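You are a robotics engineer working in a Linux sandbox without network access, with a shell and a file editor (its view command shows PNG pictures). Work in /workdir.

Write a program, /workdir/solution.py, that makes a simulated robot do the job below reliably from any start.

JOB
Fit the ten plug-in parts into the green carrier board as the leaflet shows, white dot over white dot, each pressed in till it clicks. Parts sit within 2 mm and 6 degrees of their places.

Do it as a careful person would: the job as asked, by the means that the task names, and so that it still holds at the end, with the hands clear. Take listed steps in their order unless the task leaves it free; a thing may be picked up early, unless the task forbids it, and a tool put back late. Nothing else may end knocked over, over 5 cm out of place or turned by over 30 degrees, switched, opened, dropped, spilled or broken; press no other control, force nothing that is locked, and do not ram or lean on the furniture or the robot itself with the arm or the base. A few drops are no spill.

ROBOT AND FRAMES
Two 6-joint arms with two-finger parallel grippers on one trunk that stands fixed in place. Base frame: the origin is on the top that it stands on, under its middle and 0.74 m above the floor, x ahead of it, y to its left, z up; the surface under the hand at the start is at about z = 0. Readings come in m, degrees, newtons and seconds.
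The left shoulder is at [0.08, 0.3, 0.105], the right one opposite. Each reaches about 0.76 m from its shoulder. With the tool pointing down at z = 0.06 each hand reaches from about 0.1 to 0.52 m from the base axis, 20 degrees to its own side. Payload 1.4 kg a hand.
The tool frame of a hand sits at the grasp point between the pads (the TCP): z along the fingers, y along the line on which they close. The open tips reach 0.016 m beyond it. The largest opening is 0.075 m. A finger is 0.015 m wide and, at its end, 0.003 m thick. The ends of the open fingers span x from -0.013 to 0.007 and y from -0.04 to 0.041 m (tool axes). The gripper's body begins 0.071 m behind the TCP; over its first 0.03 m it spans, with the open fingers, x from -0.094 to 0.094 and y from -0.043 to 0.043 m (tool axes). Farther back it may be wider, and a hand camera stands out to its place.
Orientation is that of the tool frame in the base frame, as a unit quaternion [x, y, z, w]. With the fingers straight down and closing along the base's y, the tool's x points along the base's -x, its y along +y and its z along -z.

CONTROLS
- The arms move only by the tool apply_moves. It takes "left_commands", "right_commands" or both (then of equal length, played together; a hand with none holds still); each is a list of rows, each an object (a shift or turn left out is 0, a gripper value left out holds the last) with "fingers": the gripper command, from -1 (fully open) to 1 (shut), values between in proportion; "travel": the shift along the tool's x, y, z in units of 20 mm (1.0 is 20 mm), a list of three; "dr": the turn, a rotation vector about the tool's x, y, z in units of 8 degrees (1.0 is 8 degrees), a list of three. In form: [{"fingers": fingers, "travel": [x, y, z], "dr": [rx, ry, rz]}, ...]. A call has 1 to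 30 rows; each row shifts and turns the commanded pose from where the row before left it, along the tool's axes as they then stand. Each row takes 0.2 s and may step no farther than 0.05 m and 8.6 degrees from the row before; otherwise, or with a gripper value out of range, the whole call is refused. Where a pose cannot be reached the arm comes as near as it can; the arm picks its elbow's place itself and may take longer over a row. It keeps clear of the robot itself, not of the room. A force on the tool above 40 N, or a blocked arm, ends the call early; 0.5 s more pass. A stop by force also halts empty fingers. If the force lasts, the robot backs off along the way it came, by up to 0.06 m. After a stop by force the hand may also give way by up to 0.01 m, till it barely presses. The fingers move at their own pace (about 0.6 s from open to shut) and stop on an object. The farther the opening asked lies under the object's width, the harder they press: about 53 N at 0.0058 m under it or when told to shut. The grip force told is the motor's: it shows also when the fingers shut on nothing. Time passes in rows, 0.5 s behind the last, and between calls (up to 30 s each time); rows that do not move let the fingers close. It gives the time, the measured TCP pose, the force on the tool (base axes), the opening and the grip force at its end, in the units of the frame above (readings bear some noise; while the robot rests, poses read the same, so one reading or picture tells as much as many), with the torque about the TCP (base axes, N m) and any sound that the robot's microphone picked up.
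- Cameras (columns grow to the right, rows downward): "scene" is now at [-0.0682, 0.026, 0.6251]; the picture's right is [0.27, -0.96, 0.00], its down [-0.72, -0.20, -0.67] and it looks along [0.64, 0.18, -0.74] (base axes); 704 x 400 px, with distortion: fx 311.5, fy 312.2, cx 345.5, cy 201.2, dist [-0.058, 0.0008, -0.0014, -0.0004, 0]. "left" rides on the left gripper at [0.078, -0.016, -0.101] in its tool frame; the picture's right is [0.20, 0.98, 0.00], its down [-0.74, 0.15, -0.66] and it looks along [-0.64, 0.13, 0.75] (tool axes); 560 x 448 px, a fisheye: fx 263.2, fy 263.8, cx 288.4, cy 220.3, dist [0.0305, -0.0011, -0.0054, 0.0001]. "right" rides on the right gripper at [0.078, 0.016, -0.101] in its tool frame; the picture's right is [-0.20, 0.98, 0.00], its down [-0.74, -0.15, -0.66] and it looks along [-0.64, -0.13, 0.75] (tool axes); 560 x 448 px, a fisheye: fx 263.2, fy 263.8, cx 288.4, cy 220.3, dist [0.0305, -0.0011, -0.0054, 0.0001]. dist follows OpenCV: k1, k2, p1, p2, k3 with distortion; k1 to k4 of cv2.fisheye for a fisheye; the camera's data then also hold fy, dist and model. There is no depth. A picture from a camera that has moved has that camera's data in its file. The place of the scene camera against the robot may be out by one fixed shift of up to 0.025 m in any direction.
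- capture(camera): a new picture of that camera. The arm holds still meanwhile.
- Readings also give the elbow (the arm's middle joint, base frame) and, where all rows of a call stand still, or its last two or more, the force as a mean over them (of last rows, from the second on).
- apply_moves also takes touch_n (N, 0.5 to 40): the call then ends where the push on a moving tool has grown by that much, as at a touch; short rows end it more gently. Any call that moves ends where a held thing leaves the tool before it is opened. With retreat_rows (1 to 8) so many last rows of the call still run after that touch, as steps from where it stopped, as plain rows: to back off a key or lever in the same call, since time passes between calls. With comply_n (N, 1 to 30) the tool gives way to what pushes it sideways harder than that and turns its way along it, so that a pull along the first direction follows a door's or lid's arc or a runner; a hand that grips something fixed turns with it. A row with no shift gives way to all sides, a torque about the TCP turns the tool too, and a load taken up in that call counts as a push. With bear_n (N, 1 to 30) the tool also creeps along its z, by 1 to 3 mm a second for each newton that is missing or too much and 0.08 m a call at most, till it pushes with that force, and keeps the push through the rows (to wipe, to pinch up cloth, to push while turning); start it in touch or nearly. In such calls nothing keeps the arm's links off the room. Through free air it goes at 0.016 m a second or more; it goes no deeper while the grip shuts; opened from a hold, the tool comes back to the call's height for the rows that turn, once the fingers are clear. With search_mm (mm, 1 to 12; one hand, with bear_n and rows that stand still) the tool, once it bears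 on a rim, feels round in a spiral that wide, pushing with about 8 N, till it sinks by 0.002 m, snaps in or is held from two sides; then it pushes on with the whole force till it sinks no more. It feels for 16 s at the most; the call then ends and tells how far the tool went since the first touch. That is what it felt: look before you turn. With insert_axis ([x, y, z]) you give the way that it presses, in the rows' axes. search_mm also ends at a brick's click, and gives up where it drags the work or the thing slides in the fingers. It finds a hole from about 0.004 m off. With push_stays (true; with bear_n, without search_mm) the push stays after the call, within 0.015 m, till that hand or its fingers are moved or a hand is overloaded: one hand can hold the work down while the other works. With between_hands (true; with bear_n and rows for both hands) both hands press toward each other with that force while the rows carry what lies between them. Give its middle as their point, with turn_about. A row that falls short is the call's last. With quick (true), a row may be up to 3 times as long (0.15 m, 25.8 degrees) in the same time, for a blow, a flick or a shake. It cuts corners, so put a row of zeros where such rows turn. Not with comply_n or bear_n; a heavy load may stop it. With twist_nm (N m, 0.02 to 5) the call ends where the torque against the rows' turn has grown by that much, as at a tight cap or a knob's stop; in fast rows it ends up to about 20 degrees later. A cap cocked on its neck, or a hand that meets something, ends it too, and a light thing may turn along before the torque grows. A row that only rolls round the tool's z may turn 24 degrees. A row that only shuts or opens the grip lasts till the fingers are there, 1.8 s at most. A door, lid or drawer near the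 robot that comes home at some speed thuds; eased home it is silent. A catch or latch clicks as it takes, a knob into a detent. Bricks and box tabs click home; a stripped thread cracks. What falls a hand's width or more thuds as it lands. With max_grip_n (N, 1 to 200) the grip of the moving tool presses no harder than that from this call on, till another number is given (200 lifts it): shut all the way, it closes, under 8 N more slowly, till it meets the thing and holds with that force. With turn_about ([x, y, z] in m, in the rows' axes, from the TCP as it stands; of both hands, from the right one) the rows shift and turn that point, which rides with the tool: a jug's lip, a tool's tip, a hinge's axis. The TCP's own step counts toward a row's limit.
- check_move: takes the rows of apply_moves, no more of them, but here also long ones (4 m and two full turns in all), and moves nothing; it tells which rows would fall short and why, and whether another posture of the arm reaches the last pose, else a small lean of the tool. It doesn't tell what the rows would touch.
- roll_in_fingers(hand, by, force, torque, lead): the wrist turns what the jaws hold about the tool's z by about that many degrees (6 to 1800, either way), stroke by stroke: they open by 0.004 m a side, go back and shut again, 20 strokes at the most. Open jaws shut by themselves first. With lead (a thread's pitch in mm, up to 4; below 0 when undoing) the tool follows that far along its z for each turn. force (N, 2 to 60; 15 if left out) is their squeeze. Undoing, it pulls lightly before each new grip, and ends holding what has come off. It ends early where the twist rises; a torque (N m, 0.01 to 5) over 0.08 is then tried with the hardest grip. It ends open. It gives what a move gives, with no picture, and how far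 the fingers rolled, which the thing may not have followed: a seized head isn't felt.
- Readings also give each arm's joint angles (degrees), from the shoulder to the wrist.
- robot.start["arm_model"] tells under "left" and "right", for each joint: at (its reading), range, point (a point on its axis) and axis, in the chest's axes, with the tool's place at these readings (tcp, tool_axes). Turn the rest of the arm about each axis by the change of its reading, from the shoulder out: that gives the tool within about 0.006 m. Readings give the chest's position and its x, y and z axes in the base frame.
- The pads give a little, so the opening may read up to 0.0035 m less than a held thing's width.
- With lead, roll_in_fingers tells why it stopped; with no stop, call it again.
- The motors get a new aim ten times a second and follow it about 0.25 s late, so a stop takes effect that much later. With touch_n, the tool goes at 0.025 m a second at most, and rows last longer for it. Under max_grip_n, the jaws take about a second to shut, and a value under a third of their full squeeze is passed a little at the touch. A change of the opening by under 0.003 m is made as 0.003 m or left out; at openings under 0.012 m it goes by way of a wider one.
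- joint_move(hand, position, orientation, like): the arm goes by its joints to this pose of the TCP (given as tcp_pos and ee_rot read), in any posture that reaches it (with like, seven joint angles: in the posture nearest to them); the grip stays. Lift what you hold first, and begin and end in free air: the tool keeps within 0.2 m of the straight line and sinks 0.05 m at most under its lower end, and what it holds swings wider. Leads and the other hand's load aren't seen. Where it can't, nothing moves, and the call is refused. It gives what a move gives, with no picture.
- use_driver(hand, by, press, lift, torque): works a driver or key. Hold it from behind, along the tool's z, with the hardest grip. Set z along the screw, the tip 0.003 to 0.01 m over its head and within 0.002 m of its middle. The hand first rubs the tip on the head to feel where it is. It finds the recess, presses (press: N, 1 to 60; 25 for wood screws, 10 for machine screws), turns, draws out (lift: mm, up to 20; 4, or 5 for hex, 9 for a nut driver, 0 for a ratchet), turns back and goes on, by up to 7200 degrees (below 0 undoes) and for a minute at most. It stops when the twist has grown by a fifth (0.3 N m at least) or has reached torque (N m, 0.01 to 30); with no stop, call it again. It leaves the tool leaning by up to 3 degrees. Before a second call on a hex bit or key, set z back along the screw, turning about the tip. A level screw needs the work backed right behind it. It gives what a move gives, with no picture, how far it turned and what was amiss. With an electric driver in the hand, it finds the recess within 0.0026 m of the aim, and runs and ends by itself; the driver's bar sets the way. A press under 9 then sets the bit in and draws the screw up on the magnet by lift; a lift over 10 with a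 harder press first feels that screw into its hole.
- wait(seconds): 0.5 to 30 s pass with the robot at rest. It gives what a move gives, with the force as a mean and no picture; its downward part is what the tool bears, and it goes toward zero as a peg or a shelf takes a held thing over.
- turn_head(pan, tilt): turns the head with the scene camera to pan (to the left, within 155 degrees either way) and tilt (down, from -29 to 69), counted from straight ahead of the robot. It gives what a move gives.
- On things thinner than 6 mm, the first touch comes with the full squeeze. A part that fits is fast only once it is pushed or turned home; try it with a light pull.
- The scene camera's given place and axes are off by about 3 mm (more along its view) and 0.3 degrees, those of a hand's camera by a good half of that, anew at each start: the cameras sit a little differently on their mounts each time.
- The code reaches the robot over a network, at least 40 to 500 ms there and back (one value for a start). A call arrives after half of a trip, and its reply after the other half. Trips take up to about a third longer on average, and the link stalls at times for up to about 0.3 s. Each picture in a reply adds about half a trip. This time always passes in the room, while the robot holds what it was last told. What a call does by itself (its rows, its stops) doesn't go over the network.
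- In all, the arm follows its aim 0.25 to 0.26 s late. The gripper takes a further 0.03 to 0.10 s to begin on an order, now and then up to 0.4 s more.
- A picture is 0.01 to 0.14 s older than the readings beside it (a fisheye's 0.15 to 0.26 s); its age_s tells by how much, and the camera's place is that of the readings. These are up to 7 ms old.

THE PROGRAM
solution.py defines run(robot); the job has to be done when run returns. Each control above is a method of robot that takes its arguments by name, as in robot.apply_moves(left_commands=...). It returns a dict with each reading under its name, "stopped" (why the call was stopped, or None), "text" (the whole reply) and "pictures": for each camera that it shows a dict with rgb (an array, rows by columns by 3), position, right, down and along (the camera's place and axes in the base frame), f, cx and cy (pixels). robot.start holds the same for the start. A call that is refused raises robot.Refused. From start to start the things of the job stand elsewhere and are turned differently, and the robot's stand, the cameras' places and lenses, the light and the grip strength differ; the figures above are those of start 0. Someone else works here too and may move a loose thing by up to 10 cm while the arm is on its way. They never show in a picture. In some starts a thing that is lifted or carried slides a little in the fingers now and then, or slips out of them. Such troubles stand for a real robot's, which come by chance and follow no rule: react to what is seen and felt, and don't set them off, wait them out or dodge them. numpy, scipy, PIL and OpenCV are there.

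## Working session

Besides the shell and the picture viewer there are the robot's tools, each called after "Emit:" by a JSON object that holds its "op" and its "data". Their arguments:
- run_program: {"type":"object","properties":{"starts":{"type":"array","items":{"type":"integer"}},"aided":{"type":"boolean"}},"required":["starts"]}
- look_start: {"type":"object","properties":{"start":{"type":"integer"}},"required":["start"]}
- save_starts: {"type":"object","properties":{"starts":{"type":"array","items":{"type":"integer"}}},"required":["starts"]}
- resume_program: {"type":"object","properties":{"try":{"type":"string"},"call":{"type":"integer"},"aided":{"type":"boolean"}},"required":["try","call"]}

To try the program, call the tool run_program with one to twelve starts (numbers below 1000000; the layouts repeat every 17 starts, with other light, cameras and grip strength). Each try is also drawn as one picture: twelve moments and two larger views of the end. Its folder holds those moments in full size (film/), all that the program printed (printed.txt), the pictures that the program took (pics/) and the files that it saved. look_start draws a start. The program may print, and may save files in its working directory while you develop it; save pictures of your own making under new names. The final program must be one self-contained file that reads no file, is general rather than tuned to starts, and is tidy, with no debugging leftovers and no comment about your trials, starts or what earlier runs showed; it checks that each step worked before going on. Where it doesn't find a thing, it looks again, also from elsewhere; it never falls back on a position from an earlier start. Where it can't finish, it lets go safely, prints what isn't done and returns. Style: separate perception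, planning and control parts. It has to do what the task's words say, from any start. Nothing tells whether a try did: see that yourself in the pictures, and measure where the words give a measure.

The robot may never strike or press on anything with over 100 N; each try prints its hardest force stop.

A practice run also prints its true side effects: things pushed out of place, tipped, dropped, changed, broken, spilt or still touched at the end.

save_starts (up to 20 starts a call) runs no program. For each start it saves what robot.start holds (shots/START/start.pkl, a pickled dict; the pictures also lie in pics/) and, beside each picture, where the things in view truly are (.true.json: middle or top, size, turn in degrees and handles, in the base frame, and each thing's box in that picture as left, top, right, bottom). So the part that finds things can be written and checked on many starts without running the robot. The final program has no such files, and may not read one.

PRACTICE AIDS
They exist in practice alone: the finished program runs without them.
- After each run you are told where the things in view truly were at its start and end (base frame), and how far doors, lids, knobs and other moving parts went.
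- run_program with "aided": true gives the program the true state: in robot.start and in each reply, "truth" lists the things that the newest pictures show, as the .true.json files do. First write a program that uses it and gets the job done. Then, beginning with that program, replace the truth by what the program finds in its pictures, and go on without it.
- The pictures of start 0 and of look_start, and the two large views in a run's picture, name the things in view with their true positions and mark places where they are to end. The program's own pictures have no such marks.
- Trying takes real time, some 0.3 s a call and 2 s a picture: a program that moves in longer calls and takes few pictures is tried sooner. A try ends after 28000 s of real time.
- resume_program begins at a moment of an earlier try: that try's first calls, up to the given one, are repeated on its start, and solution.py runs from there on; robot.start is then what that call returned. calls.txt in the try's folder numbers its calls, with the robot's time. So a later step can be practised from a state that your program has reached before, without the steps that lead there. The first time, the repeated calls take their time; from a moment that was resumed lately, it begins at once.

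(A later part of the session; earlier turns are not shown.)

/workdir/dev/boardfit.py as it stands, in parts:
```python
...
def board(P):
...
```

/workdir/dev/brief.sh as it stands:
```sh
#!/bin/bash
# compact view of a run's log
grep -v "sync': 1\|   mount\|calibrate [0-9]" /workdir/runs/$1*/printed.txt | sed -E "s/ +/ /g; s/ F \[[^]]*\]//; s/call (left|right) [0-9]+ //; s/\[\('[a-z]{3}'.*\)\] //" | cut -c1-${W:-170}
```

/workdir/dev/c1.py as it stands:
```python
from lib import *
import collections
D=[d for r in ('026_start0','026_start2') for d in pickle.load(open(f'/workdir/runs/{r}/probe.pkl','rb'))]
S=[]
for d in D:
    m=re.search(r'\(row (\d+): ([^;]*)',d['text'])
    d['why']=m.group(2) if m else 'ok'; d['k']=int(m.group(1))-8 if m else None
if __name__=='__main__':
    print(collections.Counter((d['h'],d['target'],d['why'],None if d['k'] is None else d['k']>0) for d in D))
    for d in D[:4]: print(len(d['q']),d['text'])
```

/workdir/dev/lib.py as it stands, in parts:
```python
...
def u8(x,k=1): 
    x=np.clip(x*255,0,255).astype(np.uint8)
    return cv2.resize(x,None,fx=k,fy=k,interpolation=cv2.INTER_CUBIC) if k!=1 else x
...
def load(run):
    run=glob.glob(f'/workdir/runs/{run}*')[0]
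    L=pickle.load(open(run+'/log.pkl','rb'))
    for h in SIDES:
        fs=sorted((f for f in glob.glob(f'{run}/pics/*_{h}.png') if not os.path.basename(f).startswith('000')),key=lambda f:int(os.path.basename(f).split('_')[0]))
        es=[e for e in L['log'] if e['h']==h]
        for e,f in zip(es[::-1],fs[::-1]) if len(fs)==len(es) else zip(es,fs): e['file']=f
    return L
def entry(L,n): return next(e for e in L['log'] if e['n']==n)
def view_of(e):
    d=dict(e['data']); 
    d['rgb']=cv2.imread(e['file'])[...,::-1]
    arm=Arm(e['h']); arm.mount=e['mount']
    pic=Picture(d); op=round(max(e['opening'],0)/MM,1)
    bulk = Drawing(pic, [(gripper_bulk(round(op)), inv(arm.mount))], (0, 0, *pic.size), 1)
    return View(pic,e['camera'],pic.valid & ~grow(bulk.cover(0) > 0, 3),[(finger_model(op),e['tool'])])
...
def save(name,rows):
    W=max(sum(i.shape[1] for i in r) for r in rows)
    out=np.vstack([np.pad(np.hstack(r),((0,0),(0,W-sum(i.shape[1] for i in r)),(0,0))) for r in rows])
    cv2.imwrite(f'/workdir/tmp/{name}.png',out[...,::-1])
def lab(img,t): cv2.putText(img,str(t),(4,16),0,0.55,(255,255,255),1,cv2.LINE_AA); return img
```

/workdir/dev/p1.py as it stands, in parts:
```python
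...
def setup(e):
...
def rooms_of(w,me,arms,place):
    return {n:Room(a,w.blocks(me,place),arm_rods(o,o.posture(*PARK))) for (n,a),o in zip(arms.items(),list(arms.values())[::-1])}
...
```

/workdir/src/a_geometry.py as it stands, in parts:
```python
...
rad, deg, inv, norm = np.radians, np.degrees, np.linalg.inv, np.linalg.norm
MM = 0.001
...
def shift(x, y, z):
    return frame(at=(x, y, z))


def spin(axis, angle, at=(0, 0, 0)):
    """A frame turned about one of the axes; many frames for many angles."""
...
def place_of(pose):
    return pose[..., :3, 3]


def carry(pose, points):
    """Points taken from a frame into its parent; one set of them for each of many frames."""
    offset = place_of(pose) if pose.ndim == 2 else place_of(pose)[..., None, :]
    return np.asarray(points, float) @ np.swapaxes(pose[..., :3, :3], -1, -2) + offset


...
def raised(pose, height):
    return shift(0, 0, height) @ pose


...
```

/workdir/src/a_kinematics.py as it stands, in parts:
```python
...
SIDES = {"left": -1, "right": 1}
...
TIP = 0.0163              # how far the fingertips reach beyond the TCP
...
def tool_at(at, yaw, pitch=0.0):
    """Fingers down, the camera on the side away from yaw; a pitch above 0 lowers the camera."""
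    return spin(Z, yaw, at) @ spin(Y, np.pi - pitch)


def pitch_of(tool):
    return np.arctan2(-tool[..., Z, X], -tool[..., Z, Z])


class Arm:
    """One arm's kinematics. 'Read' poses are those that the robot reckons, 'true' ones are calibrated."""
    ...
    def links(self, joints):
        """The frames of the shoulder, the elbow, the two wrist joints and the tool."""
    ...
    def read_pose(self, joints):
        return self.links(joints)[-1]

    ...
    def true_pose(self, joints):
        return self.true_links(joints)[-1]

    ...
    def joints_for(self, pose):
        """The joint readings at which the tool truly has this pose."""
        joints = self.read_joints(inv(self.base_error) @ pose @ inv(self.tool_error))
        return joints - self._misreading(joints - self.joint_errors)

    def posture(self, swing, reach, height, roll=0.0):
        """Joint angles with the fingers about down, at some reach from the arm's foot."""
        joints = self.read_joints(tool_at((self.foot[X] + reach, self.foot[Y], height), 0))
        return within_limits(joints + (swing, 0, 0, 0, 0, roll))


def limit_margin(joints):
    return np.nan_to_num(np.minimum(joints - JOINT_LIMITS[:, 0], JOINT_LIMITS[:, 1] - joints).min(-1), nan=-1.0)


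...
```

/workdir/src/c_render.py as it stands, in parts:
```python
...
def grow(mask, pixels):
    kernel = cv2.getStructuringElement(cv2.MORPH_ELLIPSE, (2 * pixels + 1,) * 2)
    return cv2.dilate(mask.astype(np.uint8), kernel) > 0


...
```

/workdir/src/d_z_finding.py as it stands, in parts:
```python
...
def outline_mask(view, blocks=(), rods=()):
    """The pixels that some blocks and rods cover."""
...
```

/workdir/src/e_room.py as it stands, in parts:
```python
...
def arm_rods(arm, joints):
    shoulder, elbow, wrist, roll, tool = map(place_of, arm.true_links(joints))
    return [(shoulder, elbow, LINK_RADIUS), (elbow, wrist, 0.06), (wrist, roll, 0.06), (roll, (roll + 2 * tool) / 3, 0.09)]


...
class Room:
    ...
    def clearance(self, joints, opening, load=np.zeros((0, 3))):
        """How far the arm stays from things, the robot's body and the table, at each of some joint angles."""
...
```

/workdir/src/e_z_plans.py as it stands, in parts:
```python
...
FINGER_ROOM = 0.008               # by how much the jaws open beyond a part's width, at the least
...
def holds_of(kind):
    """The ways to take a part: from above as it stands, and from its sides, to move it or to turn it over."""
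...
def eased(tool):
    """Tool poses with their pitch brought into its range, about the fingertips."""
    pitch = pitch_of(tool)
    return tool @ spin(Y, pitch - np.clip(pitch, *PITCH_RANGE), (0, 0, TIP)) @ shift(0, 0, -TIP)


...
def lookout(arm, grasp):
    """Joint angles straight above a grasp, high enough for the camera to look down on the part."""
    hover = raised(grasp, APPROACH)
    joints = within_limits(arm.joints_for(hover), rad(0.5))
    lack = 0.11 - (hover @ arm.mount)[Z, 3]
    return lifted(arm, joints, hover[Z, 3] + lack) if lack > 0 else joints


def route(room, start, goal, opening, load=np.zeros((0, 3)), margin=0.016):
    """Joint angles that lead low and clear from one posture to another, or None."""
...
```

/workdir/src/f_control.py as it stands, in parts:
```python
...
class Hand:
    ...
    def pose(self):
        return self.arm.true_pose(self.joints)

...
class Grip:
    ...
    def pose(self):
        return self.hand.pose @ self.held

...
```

View /workdir/tmp/ov.png

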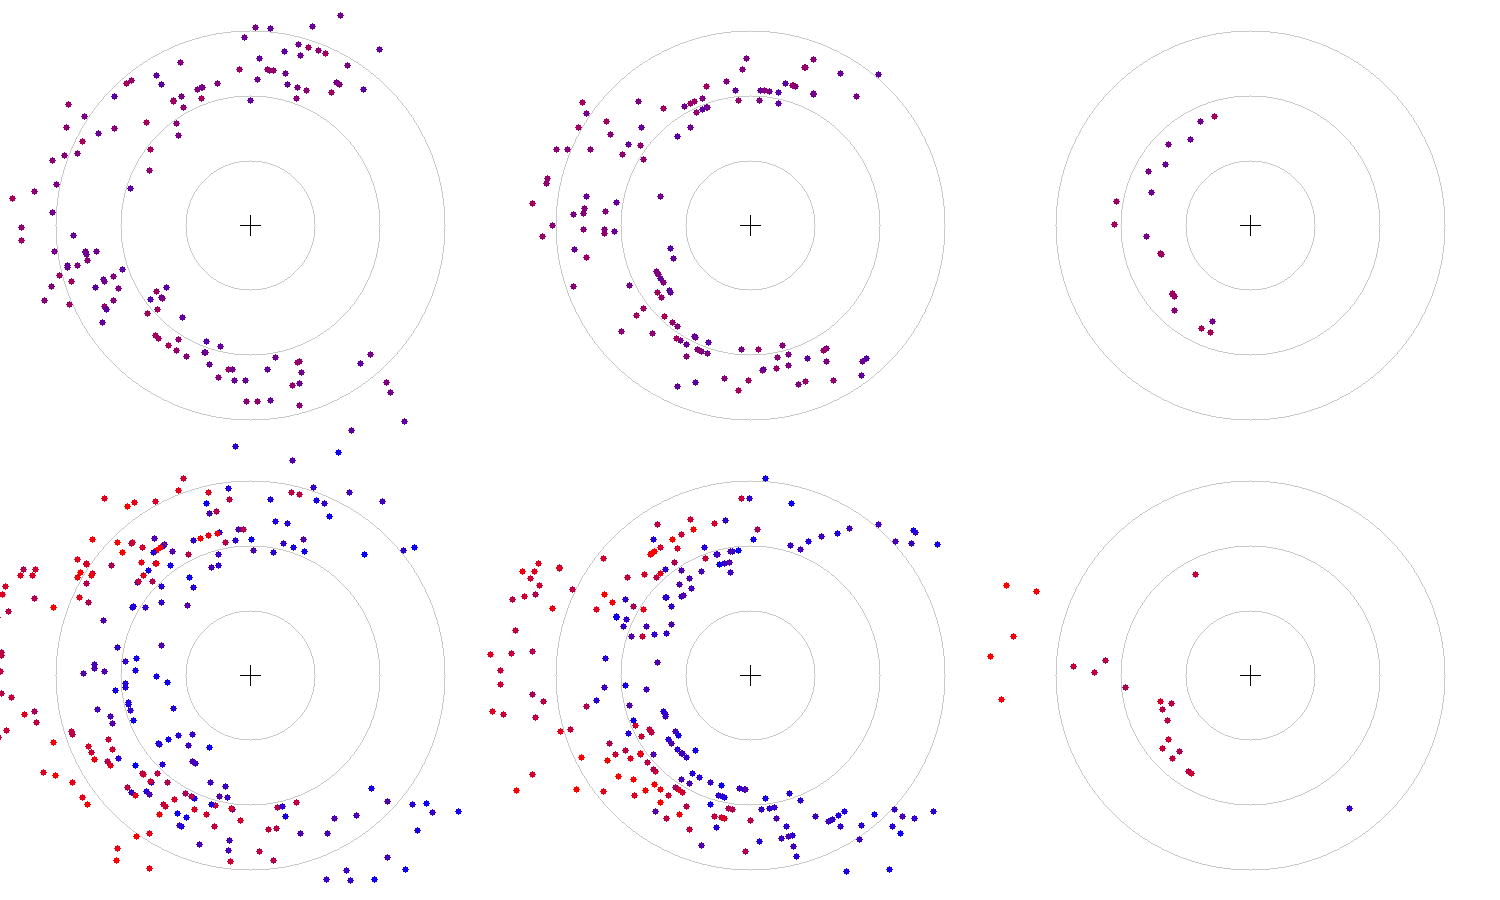

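```bash
cd /workdir/dev; cat > c3.py <<'E'
from c1 import *
arms={h:Arm(h) for h in SIDES}
def gather(targets,why="body"):
    B=[];OK=[]
    for d in D:
        if d['target'] not in targets: continue
        if d['k'] is None: OK.append((d,d['q'][-1]))
        elif d['k']>0:
            if why in d['why']: B.append((d,(d['q'][d['k']]+d['q'][d['k']-1])/2))
            else: OK.append((d,d['q'][d['k']-1]))
    return B,OK
def frames(S):
    out=[]
    for d,q in S:
        a=arms[d['h']]; foot=a.foot if d['target']=='own' else arms['left'].foot
        T=a.read_pose(q).copy(); T[:2,3]-=foot[:2]
        if a.side<0: M=np.diag([1,-1,1,1.]); T=M@T@M     # mirror into the right hand
        out.append(T)
    return np.array(out)
B,OK=gather(('own','other')); TB,TO=frames(B),frames(OK)
def dist(p,T,detail=False):
    r,h,hx,hy,top,cx=p[:6]; S=p[6:].reshape(-1,4)
    S=np.vstack([S,S[1:]*(1,-1,1,1)])
    P=carry(T,S[:,:3]*MM)/MM
    o=np.stack([np.hypot(P[...,0],P[...,1])-r,P[...,2]-h],-1); d1=norm(np.maximum(o,0),axis=-1)+np.minimum(o.max(-1),0)
    o=np.stack([np.abs(P[...,0]-cx)-hx,np.abs(P[...,1])-hy,P[...,2]-top],-1); d2=norm(np.maximum(o,0),axis=-1)+np.minimum(o.max(-1),0)
    d=np.stack([d1,d2],-1)-S[:,3,None]
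    if detail: return d
    return d.min((1,2))
def res(p,p0): return np.r_[dist(p,TB),np.minimum(dist(p,TO),0),(p-p0)*0.03]
if __name__=='__main__':
    rng=np.random.default_rng(0); best=None
    p0=np.r_[40,80,37,100,15,0, 78,16,-110,25, 0,22,10,14, -15,26,-20,18, -75,28,-80,25, 10,28,-80,25, -44,0,-140,45, -45,30,-45,20]
    for it in range(12):
        s=least_squares(res,p0+rng.normal(size=len(p0))*6*(it>0),args=(p0,),loss='soft_l1',f_scale=3,max_nfev=60)
        if best is None or s.cost<best.cost: best=s; print(it,s.cost,np.percentile(dist(s.x,TB),[0,1,5,25,50,75,95,99,100]))
    p=best.x; print(p[:6]); print(p[6:].reshape(-1,4)); d=dist(p,TB,True).reshape(len(TB),-1); print(np.bincount(d.argmin(1),minlength=d.shape[1]).reshape(-1,2).T); print(np.sort(dist(p,TO))[:10])
    pickle.dump(p,open('/workdir/tmp/c3.pkl','wb'))
E
time python c3.py
```

```text
0 10290.415499882445 [-21.05  -13.348  -8.9    -2.651   0.356   3.752  10.839  46.364  98.627]
3 9360.12679106909 [-25.727 -13.79   -8.586  -2.655   0.265   3.557  10.215  21.215  91.379]
[  3.257 109.711 -20.495  63.775  31.382  10.371]
[[  93.586   18.704  -94.215   67.891]
 [  -5.365   20.287  -10.552   70.952]
 [   3.499   44.349  -51.012   62.668]
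 [-157.674   75.339   78.489   27.671]
 [  22.479   40.553  -84.921   45.939]
 [ -62.806  -26.653 -167.958   68.733]
 [ -47.353   22.793  -66.7     88.353]]
[[172  21  73  10   2   2  48  32  81   5  18   0  33]
 [ 33 114  34   9   0   0  28 101  29  10   2   0  43]]
[-31.799 -29.67  -24.618 -22.191 -20.471 -17.776 -17.514 -16.453 -14.851 -14.723]
real	0m36.727s
user	0m33.861s
sys	0m2.856s
```

```bash
cd /workdir/dev; cat > c4.py <<'E'
from c3 import *
p=pickle.load(open('/workdir/tmp/c3.pkl','rb')); r=dist(p,TB)
for i in np.argsort(-np.abs(r))[:14]:
    d,q=B[i]; print(d['h'],d['target'],d['k'],round(r[i]),(TB[i][:3,3]*1000).round(),deg(q).round(),round(deg(pitch_of(TB[i]))))
img=np.full((900,1500,3),255,np.uint8)
for col,z in enumerate((0.018,0.03,0.05,0.08,0.12)):
    c=np.array([120+500*(col%3),225+450*(col//3)]); cv2.drawMarker(img,tuple(c),(0,0,0))
    for rr in (50,100,150): cv2.circle(img,tuple(c),int(rr*1.3),(200,200,200))
    for T in TB:
        if abs(T[2,3]-z)>0.002: continue
        a=(c+T[:2,3]*1300).astype(int); tip=(c+carry(T,(0,0,TIP))[:2]*1300).astype(int)
        cv2.circle(img,tuple(tip),2,(255,0,0),-1)
        cam=(c+carry(T,(0.078,0.016,-0.101))[:2]*1300).astype(int); cv2.circle(img,tuple(cam),1,(0,160,0),-1)
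        for y in (-1,1):
            e=(c+carry(T,(-0.094,0.043*y,-0.075))[:2]*1300).astype(int); cv2.circle(img,tuple(e),1,(0,0,255),-1)
cv2.imwrite('/workdir/tmp/ov.png',img[...,::-1])
E
python c4.py
```

```text
right other 3 91 [  62. -209.  120.] [ 91.   5. 108.  32. 120.  27.] 45
right other 1 89 [  46. -229.   50.] [  88.   13.  108.   49.   86. -103.] 2
right other 1 87 [ 118. -202.   30.] [ 83.  12. 125.   2. 122.  38.] 50
right other 3 79 [  85. -201.   50.] [ 85.  14. 110.  25. 114.  22.] 38
right other 5 59 [   0. -202.  120.] [ 95.  -3. 120.  15. 106.  15.] 50
right other 4 38 [  51. -204.   80.] [ 87.   1. 124.   9. 104.  17.] 47
left own 7 31 [ 85. 131.  80.] [ 97.   1. 130.  78. 114. -52.] -37
left own 1 -26 [  58. -196.   30.] [-73. -35. 153.  30.  86. -18.] 31
left own 4 25 [ 89. 156.  18.] [ 94.   1. 140.  52. 116. -48.] -28
left own 14 24 [ 75. -67.  80.] [-35. -13. 131.  77.  91. -11.] -15
left own 8 -23 [122. -83.  18.] [-44. -41. 156.  45.  72. -39.] 27
right own 14 21 [ 93. -36.  80.] [ -0. -16. 133.  77.  98. -17.] -16
left own 10 -20 [124.  45.  18.] [-47. -23. 163.  56.  58.  66.] -35
left own 10 -19 [ 89. -98.  30.] [ 25. -21. 162.  58. 126. -52.] -40
```

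View /workdir/tmp/ov.png

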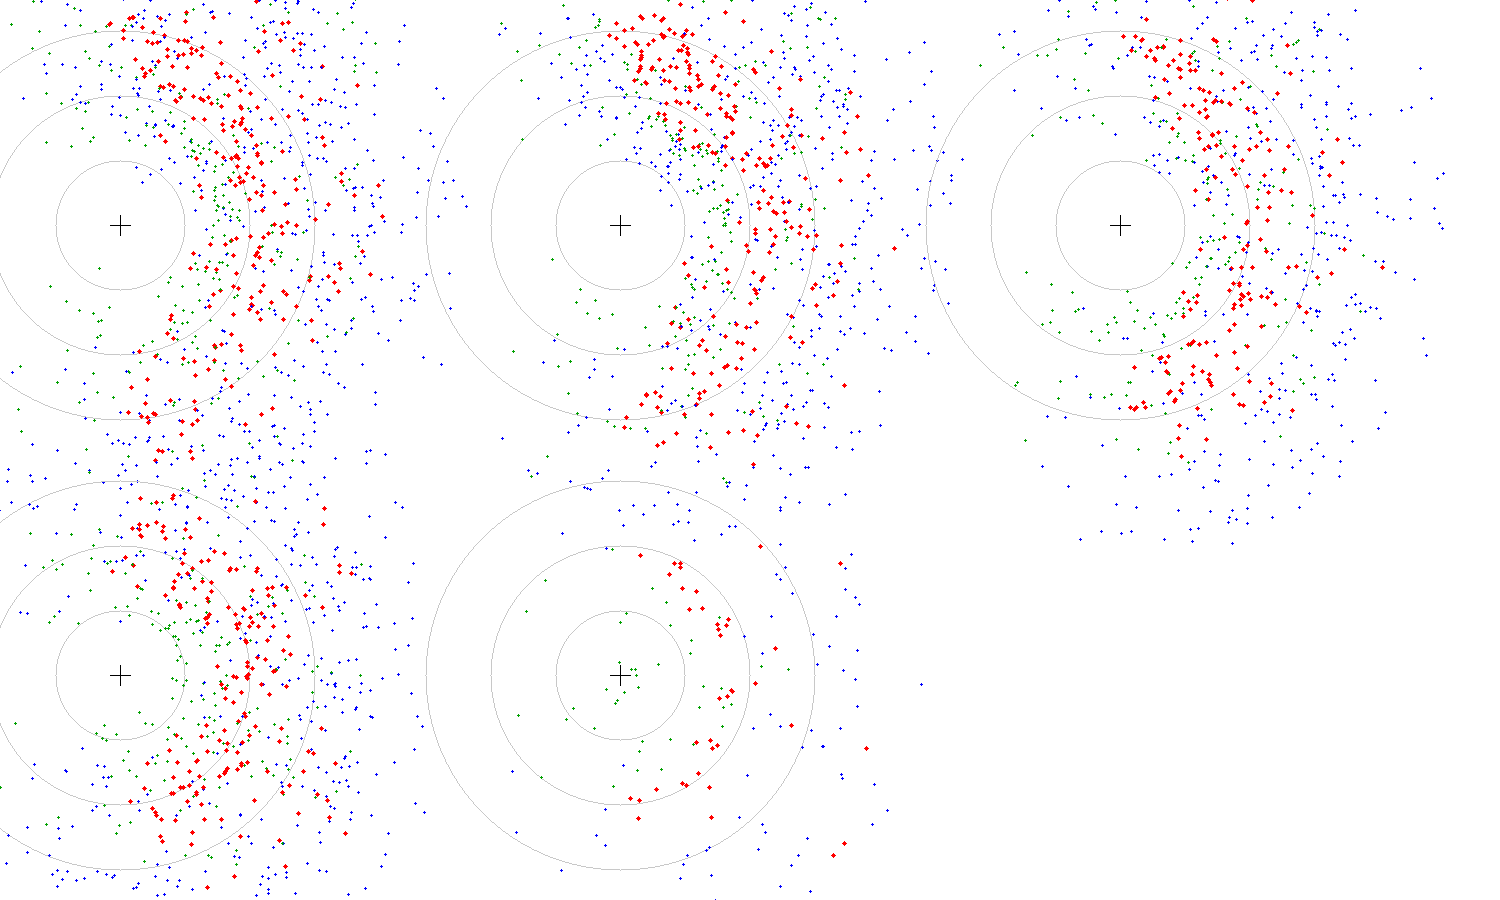

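```bash
cd /workdir/dev; cat > c5.py <<'E'
from c3 import *
keep=[i for i,(d,q) in enumerate(B) if d['target']=='own' or q[0]<rad(78)]
B=[B[i] for i in keep]; TB=TB[keep]
def rrect(P,hx,hy,r):
    o=np.stack([np.abs(P[...,0])-hx,np.abs(P[...,1])-hy],-1); return norm(np.maximum(o,0),axis=-1)+np.minimum(o.max(-1),0)-r
def dist(p,T,detail=False):
    hx,hy,top,r,h,r2,h2=p[:7]; S=p[7:].reshape(-1,4)
    S=np.vstack([S,S[1:]*(1,-1,1,1)])
    P=carry(T,S[:,:3]*MM)/MM
    ds=[]
    for t in np.linspace(0,1,7):
        o=np.stack([rrect(P,hx*(1-t),hy*(1-t),r*t),P[...,2]-(top+(h-top)*t)],-1); ds.append(norm(np.maximum(o,0),axis=-1)+np.minimum(o.max(-1),0))
    o=np.stack([np.hypot(P[...,0],P[...,1])-r2,P[...,2]-h2],-1)
    d=np.stack([np.min(ds,0),norm(np.maximum(o,0),axis=-1)+np.minimum(o.max(-1),0)],-1)-S[:,3,None]
    return d if detail else d.min((1,2))
def res(p,p0): return np.r_[dist(p,TB),np.minimum(dist(p,TO),0),(p-p0)*0.05]
if __name__=='__main__':
    rng=np.random.default_rng(0); best=None
    p0=np.r_[37,104,10,38,55,30,100, 78,16,-110,45, 0,22,10,34, -15,26,-20,38, -75,28,-80,45, 10,28,-80,45, -44,0,-140,65, -45,30,-45,40]
    for it in range(8):
        s=least_squares(res,p0+rng.normal(size=len(p0))*6*(it>0),args=(p0,),loss='soft_l1',f_scale=3,max_nfev=50)
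        if best is None or s.cost<best.cost: best=s; print(it,s.cost,np.percentile(dist(s.x,TB),[0,1,5,25,50,75,95,99,100]))
    p=best.x; print(p[:7]); print(p[7:].reshape(-1,4)); d=dist(p,TB,True).reshape(len(TB),-1); print(np.bincount(d.argmin(1),minlength=d.shape[1]).reshape(-1,2).T); print(np.sort(dist(p,TO))[:10])
    pickle.dump(p,open('/workdir/tmp/c5.pkl','wb'))
    r=dist(p,TB)
    for i in np.argsort(-np.abs(r))[:14]:
        d,q=B[i]; print(d['h'],d['target'],d['k'],round(r[i]),(TB[i][:3,3]*1000).round(),deg(q).round(),round(deg(pitch_of(TB[i]))))
E
time python c5.py
```

```text
0 7295.050398989314 [-33.438 -13.467  -8.462  -2.773   0.391   3.525   8.775  16.209  33.015]
1 7106.326058384346 [-29.668 -14.591  -8.934  -2.599   0.203   3.898  10.799  17.343  25.109]
[ 35.274 156.777  42.092  83.799 131.317  71.398 183.116]
[[ 103.572   19.23   -89.624  -17.566]
 [  26.336   16.321   15.809  -40.426]
 [   6.104   39.582  -28.718  -18.318]
 [ -65.572   43.456  -70.193  -11.322]
 [ -15.446   30.708 -101.054   -6.872]
 [ -40.208    0.84  -124.391   12.155]
 [ -34.43    26.101  -32.039   -9.3  ]]
[[111  25 123  32  11   0  38  41 160  48  27   1  34]
 [ 77   0  14   4   7   0   0   0  12   4  12   0   0]]
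[-32.67  -25.172 -19.827 -15.052 -13.022 -12.044 -11.756 -11.514 -10.906 -10.356]
left own 8 -30 [122. -83.  18.] [-44. -41. 156.  45.  72. -39.] 27
left own 13 25 [ 67.  85. 120.] [ 59. -36. 130.  77.  94.  -4.] 9
left own 10 -25 [124.  45.  18.] [-47. -23. 163.  56.  58.  66.] -35
right own 11 23 [108. -62.  18.] [  8.   9. 138.  62. 112. -19.] -36
left own 7 22 [ 85. 131.  80.] [ 97.   1. 130.  78. 114. -52.] -37
right own 2 -21 [ 122. -153.   18.] [-63. -24. 149.  34.  71. -19.] 26
left own 10 -21 [ 89. -98.  30.] [ 25. -21. 162.  58. 126. -52.] -40
left own 13 20 [ 15. 107. 120.] [ 78. -39. 130.  76.  86.  -4.] 13
right other 13 19 [  27. -135.   50.] [72. 34. 90. 45. 60. 96.] -31
left own 10 19 [119. -57.  30.] [  3. -14. 143.  58. 106. -27.] -14
left own 15 19 [ 19. -90. 120.] [-55. -31. 129.  83. 102.  -4.] -2
left own 14 18 [ 75. -67.  80.] [-35. -13. 131.  77.  91. -11.] -15
left own 1 -18 [  58. -196.   30.] [-73. -35. 153.  30.  86. -18.] 31
left own 1 -18 [  93. -181.   30.] [-73. -29. 150.  32.  74. -12.] 30
real	1m42.047s
user	1m39.804s
sys	0m2.220s
```

```bash
cd /workdir/dev; cat > c6.py <<'E'
from c3 import *
keep=[i for i,(d,q) in enumerate(B) if d['target']=='own' or q[0]<rad(78)]
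B=[B[i] for i in keep]; TB=TB[keep]
def frames2(S):
    out=[]
    for d,q in S:
        a=arms[d['h']]; foot=a.foot if d['target']=='own' else arms['left'].foot
        Ls=np.array(a.links(q)); Ls[:,:2,3]-=foot[:2]
        if a.side<0: M=np.diag([1,-1,1,1.]); Ls=M@Ls@M
        out.append(Ls)
    return np.array(out)
LB,LO=frames2(B),frames2(OK)
def box(P,h,c): 
    o=np.abs(P-c)-h; return norm(np.maximum(o,0),axis=-1)+np.minimum(o.max(-1),0)
def dist(p,L,detail=False):
    b=p[:9]; S=p[9:].reshape(-1,4)
    P=np.concatenate([carry(L[:,4],np.vstack([S[:-2],S[1:-2]*(1,-1,1,1)])[:,:3]*MM),carry(L[:,3],S[-2:-1,:3]*MM),carry(L[:,2],S[-1:,:3]*MM)],1)/MM
    R=np.r_[S[:-2,3],S[1:-2,3],S[-2:,3]]
    d1=box(P,np.r_[b[0],b[1],b[2]],np.r_[b[3],0,0])
    o=np.stack([np.hypot(P[...,0],P[...,1])-b[4],P[...,2]-b[5]],-1); d2=norm(np.maximum(o,0),axis=-1)+np.minimum(o.max(-1),0)
    d3=box(P,b[6:9],0)
    d=np.stack([d1,d2,d3],-1)-R[:,None]
    return d if detail else d.min((1,2))
def res(p,p0): return np.r_[dist(p,LB),np.minimum(dist(p,LO),0),(p-p0)*0.1]
if __name__=='__main__':
    rng=np.random.default_rng(int(sys.argv[1])); best=None
    p0=np.r_[37,104,40,0,40,90,36,70,60, 90,16,-95,35, 0,22,10,14, 0,35,-25,25, -70,35,-75,35, 0,30,-90,35, -40,0,-125,55, -35,30,-35,30, 0,0,0,45, 0,0,0,45]
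    for it in range(14):
        s=least_squares(res,(p0 if it<5 else best.x)+rng.normal(size=len(p0))*8*(it>0),args=(p0,),loss='soft_l1',f_scale=3,max_nfev=40)
        if best is None or s.cost<best.cost: best=s; print(it,s.cost,np.percentile(dist(s.x,LB),[0,1,5,25,50,75,95,99,100]))
    p=best.x; print(p[:9]); print(p[9:].reshape(-1,4)); d=dist(p,LB,True).reshape(len(TB),-1); print(np.bincount(d.argmin(1),minlength=d.shape[1]).reshape(-1,3).T); print(np.sort(dist(p,LO))[:10])
    pickle.dump(p,open(f'/workdir/tmp/c6_{sys.argv[1]}.pkl','wb'))
E
python c6.py 0 > ../tmp/a.txt & python c6.py 1 > ../tmp/b.txt; wait; cat ../tmp/a.txt ../tmp/b.txt
```

```text
0 7301.292209899313 [-27.582 -13.613  -8.56   -2.602   0.511   3.339   9.71   16.281  37.476]
1 7178.552698856503 [-27.143 -14.271  -8.446  -2.709   0.453   3.467   9.757  16.303  35.101]
5 6766.036540959384 [-22.706 -13.68   -8.558  -2.492   0.255   3.247   9.551  14.948  21.668]
6 6461.096908210755 [-23.891 -13.484  -8.323  -2.314   0.259   3.371   8.911  13.932  21.683]
7 6031.06970945281 [-21.688 -13.073  -7.866  -2.023   0.332   2.984   8.87   14.319  20.808]
8 6008.350590110262 [-22.978 -11.402  -7.634  -1.983   0.304   3.096   8.533  13.719  22.888]
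9 5370.890492269372 [-20.337 -10.832  -5.778  -1.855   0.088   3.046   8.553  14.414  23.17 ]
10 4533.210389415062 [-21.076  -8.671  -4.208  -1.833   0.108   2.871   8.167  11.912  18.614]
12 3659.111325399114 [-7.89  -4.748 -3.245 -1.623  0.077  2.437  7.473 13.401 22.743]
13 3268.119386074077 [-11.855  -6.828  -3.695  -1.23   -0.034   1.832   7.438  14.017  17.471]
[-19.901 193.45  203.616  49.868  32.818  98.602 -20.06  217.291 185.429]
[[ 112.774   19.798  -88.014   25.496]
 [  -1.887   22.573   10.65    21.304]
 [ -11.869   44.739  -39.52    22.033]
 [ -40.408   58.545  -54.701   22.775]
 [  16.818   46.917  -48.837   22.574]
 [ -89.439  -30.169 -101.214   22.36 ]
 [ -28.262   32.376  -34.545   21.719]
 [  14.       5.939    6.676   23.353]
 [ -17.585  -16.941    6.449   37.725]]
[[90 30 36 29 56 13 15 35 40 36 59 17 29 17  7]
 [44  0  0 14 13  0  0  2  0 12 27  0  0  0  0]
 [49  7  5  9 16 12  4  2  6 14 16  5  6  8  1]]
[-21.379 -19.556 -13.624 -12.766  -8.788  -8.553  -6.921  -6.208  -5.952  -5.112]
0 7301.292209899313 [-27.582 -13.613  -8.56   -2.602   0.511   3.339   9.71   16.281  37.476]
1 7037.06120602747 [-25.615 -13.967  -8.471  -2.607   0.388   3.504   9.202  15.641  34.509]
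5 6792.329386614356 [-23.15  -13.007  -8.447  -2.568   0.323   3.514   9.881  14.717  21.807]
6 5559.854581158088 [-21.816 -11.437  -6.192  -1.988   0.232   2.931   8.479  15.188  21.395]
7 5504.434452478894 [-25.615 -11.904  -6.164  -1.892   0.244   2.965   8.867  14.078  23.114]
8 5136.35465602328 [-23.957  -9.44   -5.013  -2.143   0.035   3.257   8.954  12.042  19.627]
9 3148.7847837767413 [-6.241 -4.275 -2.788 -1.484 -0.     1.958  7.539 15.962 21.385]
[  2.92  223.945 203.043  54.613  46.835 129.067   2.336 204.039 193.947]
[[  97.308   29.723  -91.058    1.78 ]
 [  18.074   19.762  -12.913   -0.64 ]
 [ -10.981   36.927  -29.3     -0.431]
 [ -64.418   32.329  -77.414   -1.018]
 [  21.748   50.32   -42.182    0.042]
 [ -43.051  -20.457 -114.787   -0.762]
 [ -68.732   54.098  -93.578   -0.337]
 [  15.555    6.357  -14.457    0.176]
 [ -12.311   -5.914   -8.09    20.712]]
[[118  37  44  18  58  24  27  53  48  18  65  19  35   8   4]
 [ 11   0   0   0  16   0   2   1   0   0  30   0   4   0   0]
 [ 37   4   6   4  16   4  13  10   9   3  14   4  13   4   0]]
[-20.837 -12.066 -11.654  -6.541  -3.849  -2.907  -2.768  -2.687  -2.589  -2.486]
```

```bash
cd /workdir/dev; sed -i 's/^LB,LO=.*/OK=OK+[(d,d["q"][max(d["k"]-j,0)]) for d,q in B for j in ((2,5)[d["k"]%2],)]\nLB,LO=frames2(B),frames2(OK)/; s/range(14)/range(22)/; s/it<5/it<3/' c6.py; python c6.py 0 > ../tmp/a.txt & python c6.py 1 > ../tmp/b.txt; wait; tail -n 16 ../tmp/a.txt ../tmp/b.txt
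```

```text
==> ../tmp/a.txt <==
18 2792.81452061908 [-3.08  -2.222 -1.882 -0.989  0.269  2.184  6.653 11.835 27.499]
19 2768.239320348903 [-5.261 -2.298 -1.785 -0.897  0.144  2.308  6.475 11.068 21.316]
[-22.515 239.162 236.565  36.445  -0.179 109.919 199.961 -23.052 215.923]
[[116.614  12.484 -92.217  25.934]
 [ 40.558 -36.527 -51.435  24.383]
 [-44.631  28.777 -36.779  24.902]
 [-84.743  52.246 -48.261  24.91 ]
 [ 31.708  14.304 -49.848  24.574]
 [ 21.288  74.747 -40.555  24.667]
 [ -8.156  21.086 -37.824  24.794]
 [ 37.941   2.06   10.324  24.837]
 [ 80.586  -5.372  82.975  24.178]]
[[55 45 27 18 36 48 38 31 20 23 40 32 56 27 46]
 [ 0  1  0  0  0  4  0  0  0  0  0  2  0  0  4]
 [29 16 10  7 15 11 12 17 13  6 18 17 17 16 24]]
[-7.698 -3.336 -3.24  -3.048 -2.979 -2.844 -2.803 -2.77  -2.767 -2.642]

==> ../tmp/b.txt <==
17 3119.970020845941 [-7.875 -3.129 -2.152 -0.951  0.447  2.258  7.616 13.931 23.733]
18 2691.2036224850963 [-7.01  -2.615 -1.896 -0.902  0.357  2.085  6.214 15.286 21.678]
[-20.142 234.59  220.384  64.372   6.469 117.358 -20.062 208.023 205.462]
[[ 88.358  21.652 -84.734  23.208]
 [ -3.741  27.202   7.973  21.914]
 [  2.416  56.518 -42.299  22.245]
 [-69.955  76.396 -94.166  22.263]
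 [ 27.816  67.062 -44.499  22.517]
 [-43.387 -37.046 -90.709  22.134]
 [-14.009  46.155 -45.823  21.901]
 [-36.115 -27.788 -13.722  22.04 ]
 [ 17.498  -3.769  27.467  22.976]]
[[103  43  44  11  42  36  39  39  42  21  26  38  52  16  17]
 [  0   0   0   5   7   0   0   0   0   5   3   0   0   0   0]
 [ 23   8  11  19  21  13   4   8  19  10  29   9  12   4   2]]
[-5.763 -4.225 -3.022 -2.993 -2.924 -2.837 -2.821 -2.723 -2.692 -2.675]
```

```bash
cd /workdir/dev; cat > p2.py <<'E'
from p1 import *
import c5
pp=pickle.load(open('/workdir/tmp/c5.pkl','rb'))
def proxy(a,q,foot):
    T=a.read_pose(q).copy(); T[:2,3]-=foot[:2]
    if a.side<0: M=np.diag([1,-1,1,1.]); T=M@T@M
    return c5.dist(pp,T[None])[0]
L=load('025_start0'); e=[e for e in L['log'] if e['h']=='plan'][-1]
w,me,arms=setup(e); rooms=rooms_of(w,me,arms,7); out=[]
print(w.board[:3,3])
for n,room in rooms.items():
  a=room.arm
  for axis,width in ((X,24),(Z,25)):
    for sgn,pitch,cant in itertools.product((1,-1),range(-45,55,9),(-12,0,12)):
        y=me.pose[:3,axis]*sgn; yaw=np.arctan2(y[1],y[0])-np.pi/2
        mid=carry(me.pose,(0,0,0.015 if axis==X else 0.0125)); 
        t=tool_at((*mid[:2],0.008),yaw,rad(pitch))@spin(X,rad(cant))@shift(0,0,-TIP+0.003)
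        q=a.joints_for(t)
        if limit_margin(q)<0.03: continue
        f=room.clearance(q[None],width*MM+FINGER_ROOM)
        pr=[proxy(a,a.joints_for(u),arms['left'].foot) for u in (t,raised(t,0.032),t@shift(0,0,-0.035))]
        out.append((min(pr[0],f.things[0]*1000+10,f.robot[0]*1000+10),n,'XYZ'[axis],sgn,pitch,cant,np.round(pr),np.ravel(f).round(3)*1000,deg(q).round()))
for o in sorted(out,key=lambda o:-o[0])[:22]: print(*o[1:])
E
python p2.py
```

```text
[0.314 0.191 0.018]
left Z 1 -36 12 [20. 20. 40.] [ 0.  7. -1.] [ -8.  18. 130.  69.  82.  -7.]
left X 1 -45 -12 [10. 10. 25.] [ 44.  27. -18.] [-49.  19. 138.  67.  72.  29.]
left Z 1 -27 -12 [10. 10. 26.] [-0. -0. -1.] [ 11.   8. 135.  66.  96.  10.]
left Z 1 -45 0 [30. 30. 55.] [ -1.  16. -13.] [  1.  26. 126.  73.  88.   1.]
left Z 1 -36 0 [22. 21. 41.] [-1.  7.  2.] [  1.  17. 130.  69.  88.   1.]
left X 1 -36 -12 [ 7.  7. 22.] [45. 21. -1.] [-46.   9. 141.  65.  75.  35.]
left Z 1 -45 -12 [30. 30. 55.] [ -3.  18. -18.] [ 10.  27. 126.  73.  94.   7.]
left Z 1 -36 -12 [27. 27. 48.] [-3. 10. -1.] [ 11.  18. 130.  69.  95.   8.]
left X 1 -27 -12 [ 5.  5. 17.] [46. 16. -1.] [-42.  -0. 143.  64.  78.  42.]
left Z 1 -45 12 [29. 29. 54.] [ -5.  16. -18.] [ -7.  27. 126.  74.  83.  -5.]
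left X 1 18 -12 [ 4.  4. 11.] [47. 11. -1.] [  5. -24. 148.  69. 105.  98.]
left X 1 -18 -12 [ 3.  3. 13.] [47. 15. -1.] [-36.  -9. 145.  64.  82.  51.]
left X 1 9 -12 [ 3.  3. 11.] [49. 12.  0.] [ -7. -25. 148.  67.  99.  84.]
left X 1 -9 -12 [ 2.  2. 10.] [49. 15.  0.] [-28. -17. 147.  64.  87.  60.]
left X 1 0 -12 [2. 2. 9.] [50. 13.  1.] [-19. -22. 148.  65.  92.  71.]
left X -1 18 12 [ 2.  2. 12.] [47. 10. -1.] [  -5.  -24.  148.   70.   72. -100.]
left X -1 -45 12 [ 1.  1. 14.] [ 12.  22. -18.] [ 51.  18. 139.  66. 105. -28.]
left Z 1 -27 0 [ 1. 12. 16.] [ 3. -5.  2.] [  1.   7. 135.  65.  88.   1.]
left X -1 27 12 [ 0.  5. 13.] [46.  9. -1.] [ -16.  -19.  147.   73.   68. -114.]
left X 1 -45 0 [-0. -0.  9.] [ 50.  16. -13.] [-58.  14. 143.  64.  68.  23.]
left X -1 9 12 [-1. -1.  8.] [48. 11.  0.] [  7. -25. 148.  67.  78. -85.]
left X -1 -36 12 [-1. -1. 11.] [16. 18. -1.] [ 48.   8. 142.  65. 102. -35.]
```

```bash
cd /workdir/dev; cat > p3.py <<'E'
from p1 import *
import c5
pp=pickle.load(open('/workdir/tmp/c5.pkl','rb'))
def proxy(a,q,foot):
    T=a.read_pose(q).copy(); T[:2,3]-=foot[:2]
    if a.side<0: M=np.diag([1,-1,1,1.]); T=M@T@M
    return c5.dist(pp,T[None])[0]
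L=load('025_start0'); e=[e for e in L['log'] if e['h']=='plan'][-1]
w,me,arms=setup(e); rooms=rooms_of(w,me,arms,7); a=arms['left']; room=rooms['left']
q0=[m for m in L['moves'] if m['n']<=323 and m['h']=='left'][-1]['end']
for num,lift in ((18,0),(106,0.006)):
    g=raised(eased(me.pose@holds_of('relay')[num].tool),lift); hv=lookout(a,g)
    path=route(room,q0,hv,0.046)
    if path is None: print('none'); continue
    path=np.vstack([path,a.joints_for(g)])
    f=room.clearance(path,0.046)
    for i in range(max(len(path)-14,0),len(path)): print(deg(path[i]).round(),(place_of(a.true_pose(path[i]))*1000).round(),np.array(f)[:,i].round(3)*1000,round(proxy(a,path[i],a.foot)))
E
python p3.py
```

```text
[-30.  -6. 123.  83.  75.  31.] [198. 308. 107.] [50. 45. 89.] 46
[-34.  -6. 124.  83.  74.  31.] [191. 310. 107.] [50. 39. 89.] 40
[-37.  -7. 126.  84.  73.  31.] [185. 312. 107.] [50. 34. 89.] 33
[-41.  -8. 127.  84.  73.  30.] [180. 314. 107.] [50. 28. 89.] 27
[-44.  -9. 128.  85.  72.  30.] [174. 314. 107.] [50. 23. 89.] 22
[-48. -10. 130.  85.  71.  30.] [169. 314. 107.] [50. 18. 89.] 21
[-51. -10. 131.  86.  71.  30.] [165. 314. 107.] [50. 13. 89.] 20
[-55. -11. 133.  86.  70.  30.] [161. 314. 107.] [50.  9. 89.] 16
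[-55. -10. 135.  83.  70.  30.] [161. 313.  96.] [50.  6. 78.] 9
[-55.  -8. 137.  80.  70.  30.] [160. 312.  84.] [50.  3. 67.] 3
[-55.  -7. 138.  77.  70.  29.] [159. 311.  73.] [50.  0. 56.] 2
[-55.  -5. 140.  75.  70.  29.] [157. 308.  62.] [50. -2. 45.] 0
[-55.  -4. 142.  72.  70.  29.] [155. 306.  51.] [50. -5. 34.] -3
[-55.   2. 146.  62.  70.  29.] [155. 306.  19.] [46.  4.  2.] -3
[ 20.   7. 106.  79.  88.  21.] [249. 209. 102.] [50. 50. 83.] 110
[ 18.   7. 108.  80.  88.  19.] [242. 222. 100.] [50. 50. 81.] 100
[ 16.   6. 109.  81.  88.  16.] [235. 235.  99.] [50. 50. 80.] 90
[ 13.   6. 111.  82.  88.  14.] [227. 247.  98.] [50. 50. 79.] 81
[ 11.   6. 113.  83.  88.  11.] [219. 258.  97.] [50. 46. 78.] 73
[  9.   5. 114.  83.  88.   9.] [210. 269.  97.] [50. 37. 78.] 66
[  6.   5. 116.  84.  88.   6.] [200. 278.  97.] [50. 30. 78.] 62
[  4.   4. 118.  85.  88.   3.] [191. 287.  97.] [50. 22. 79.] 56
[  1.   4. 119.  86.  88.   1.] [181. 295.  98.] [50. 16. 80.] 46
[  1.   6. 121.  84.  88.   1.] [177. 295.  87.] [50. 14. 70.] 43
[  1.   7. 123.  82.  88.   1.] [173. 295.  77.] [42. 11. 59.] 38
[  1.   9. 125.  80.  88.   1.] [168. 296.  67.] [34.  8. 50.] 33
[  1.  10. 127.  78.  88.   1.] [162. 296.  57.] [27.  4. 40.] 24
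[  1.  15. 130.  70.  88.   1.] [162. 296.  25.] [2. 5. 8.] 20
```

```bash
cd /workdir/dev; cat t30.py; W=100 ./brief.sh 025_start0 | grep -n "seen" | tail -42 | head -8;  python - <<'E'
from lib import *
L=load('025_start0'); print([(e['n'],e['h'],deg(e['joints']).round().tolist()) for e in L['log'] if 322<e['n']<358 and e['h']!='plan'])
E
```

```text
from lib import *
L=load(sys.argv[1]); rows=[]
for n in map(int,sys.argv[2:]):
    e=entry(L,n); v=view_of(e)
    hid=outline_mask(v,ROBOT_BLOCKS,ROBOT_RODS)
    img=u8(v.picture.rgb**0.7).copy()
    ed=grow(hid,1)&~hid; img[ed]=(255,0,255)
    wa=in_work_area(v.ground(0.01)); img[grow(wa,1)&~wa]=(0,255,255)
    rows.append(lab(img,n))
save('ov',[rows[:3],rows[3:]] if len(rows)>3 else [rows])
7:[24 91s] seen exactly driver 0.86 [454.4 183.2 -0. ] y80.5 whole | vs truth [ 0. 0. -1.] yaw -0 tilt
26:[69 154s] seen exactly driver 0.82 [310.6 426.8 -0. ] y-140.3 whole | vs truth [-1. -0. -1.] yaw -0 
37:[96 195s] seen exactly driver 0.81 [205.8 -67.3 -0. ] y59.7 whole | vs truth [ 1. -3. -1.] yaw 1 til
63:[146 286s] seen exactly regulator 0.64 [134.5 220.1 -0. ] y89.9 whole | vs truth [-1. -2. -0.] yaw -
71:[162 313s] seen exactly regulator 0.82 [202.8 38.5 -0. ] y-29.1 whole | vs truth [ 2. -1. -0.] yaw 1
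84:[189 354s] seen exactly processor 0.87 [299. 6.6 0. ] y167.4 whole | vs truth [ 1. -2. -0.] yaw -1 t
96:[213 392s] seen sensor 0.72 [ 54. 521.3 0. ] y-15.0 whole | vs truth [-4. 0. 0.] yaw 2 tilt 0/0
97:[213 392s] SETBACK the part isn't where it was seen
[(323, 'left', [32.0, 10.0, 105.0, 67.0, 87.0, 34.0]), (335, 'right', [53.0, 22.0, 64.0, 59.0, 73.0, -22.0]), (337, 'right', [47.0, 42.0, 31.0, 81.0, 60.0, -46.0]), (339, 'right', [61.0, 4.0, 101.0, 37.0, 90.0, 1.0]), (341, 'right', [81.0, 24.0, 73.0, 63.0, 122.0, 56.0]), (343, 'right', [45.0, 47.0, 48.0, 80.0, 72.0, 106.0]), (347, 'right', [92.0, 27.0, 73.0, 67.0, 123.0, -112.0]), (354, 'left', [-5.0, -16.0, 130.0, 66.0, 88.0, -3.0]), (356, 'left', [-5.0, -16.0, 130.0, 66.0, 88.0, -3.0])]
```

```bash
cd /workdir/dev; cat > t31.py <<'E'
from lib import *
L=load(sys.argv[1]); rows=[]
for n in map(int,sys.argv[2:]):
    e=entry(L,n); v=view_of(e)
    img=u8(v.picture.rgb**0.6).copy()
    for h in SIDES:
        q=e['joints'] if h==e['h'] else Arm(h).posture(rad(-80),0.22,0.15)
        hid=outline_mask(v,(),[(*arm_rods(Arm(h),q)[0][:2],0.04)])
        img[grow(hid,1)&~hid]=(255,0,255)
    rows.append(lab(img,n))
save('ov',[rows[:3],rows[3:]] if len(rows)>3 else [rows])
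E
python t31.py 025_start0 354 335 341 347 343 146
```

```text
(no output)
```

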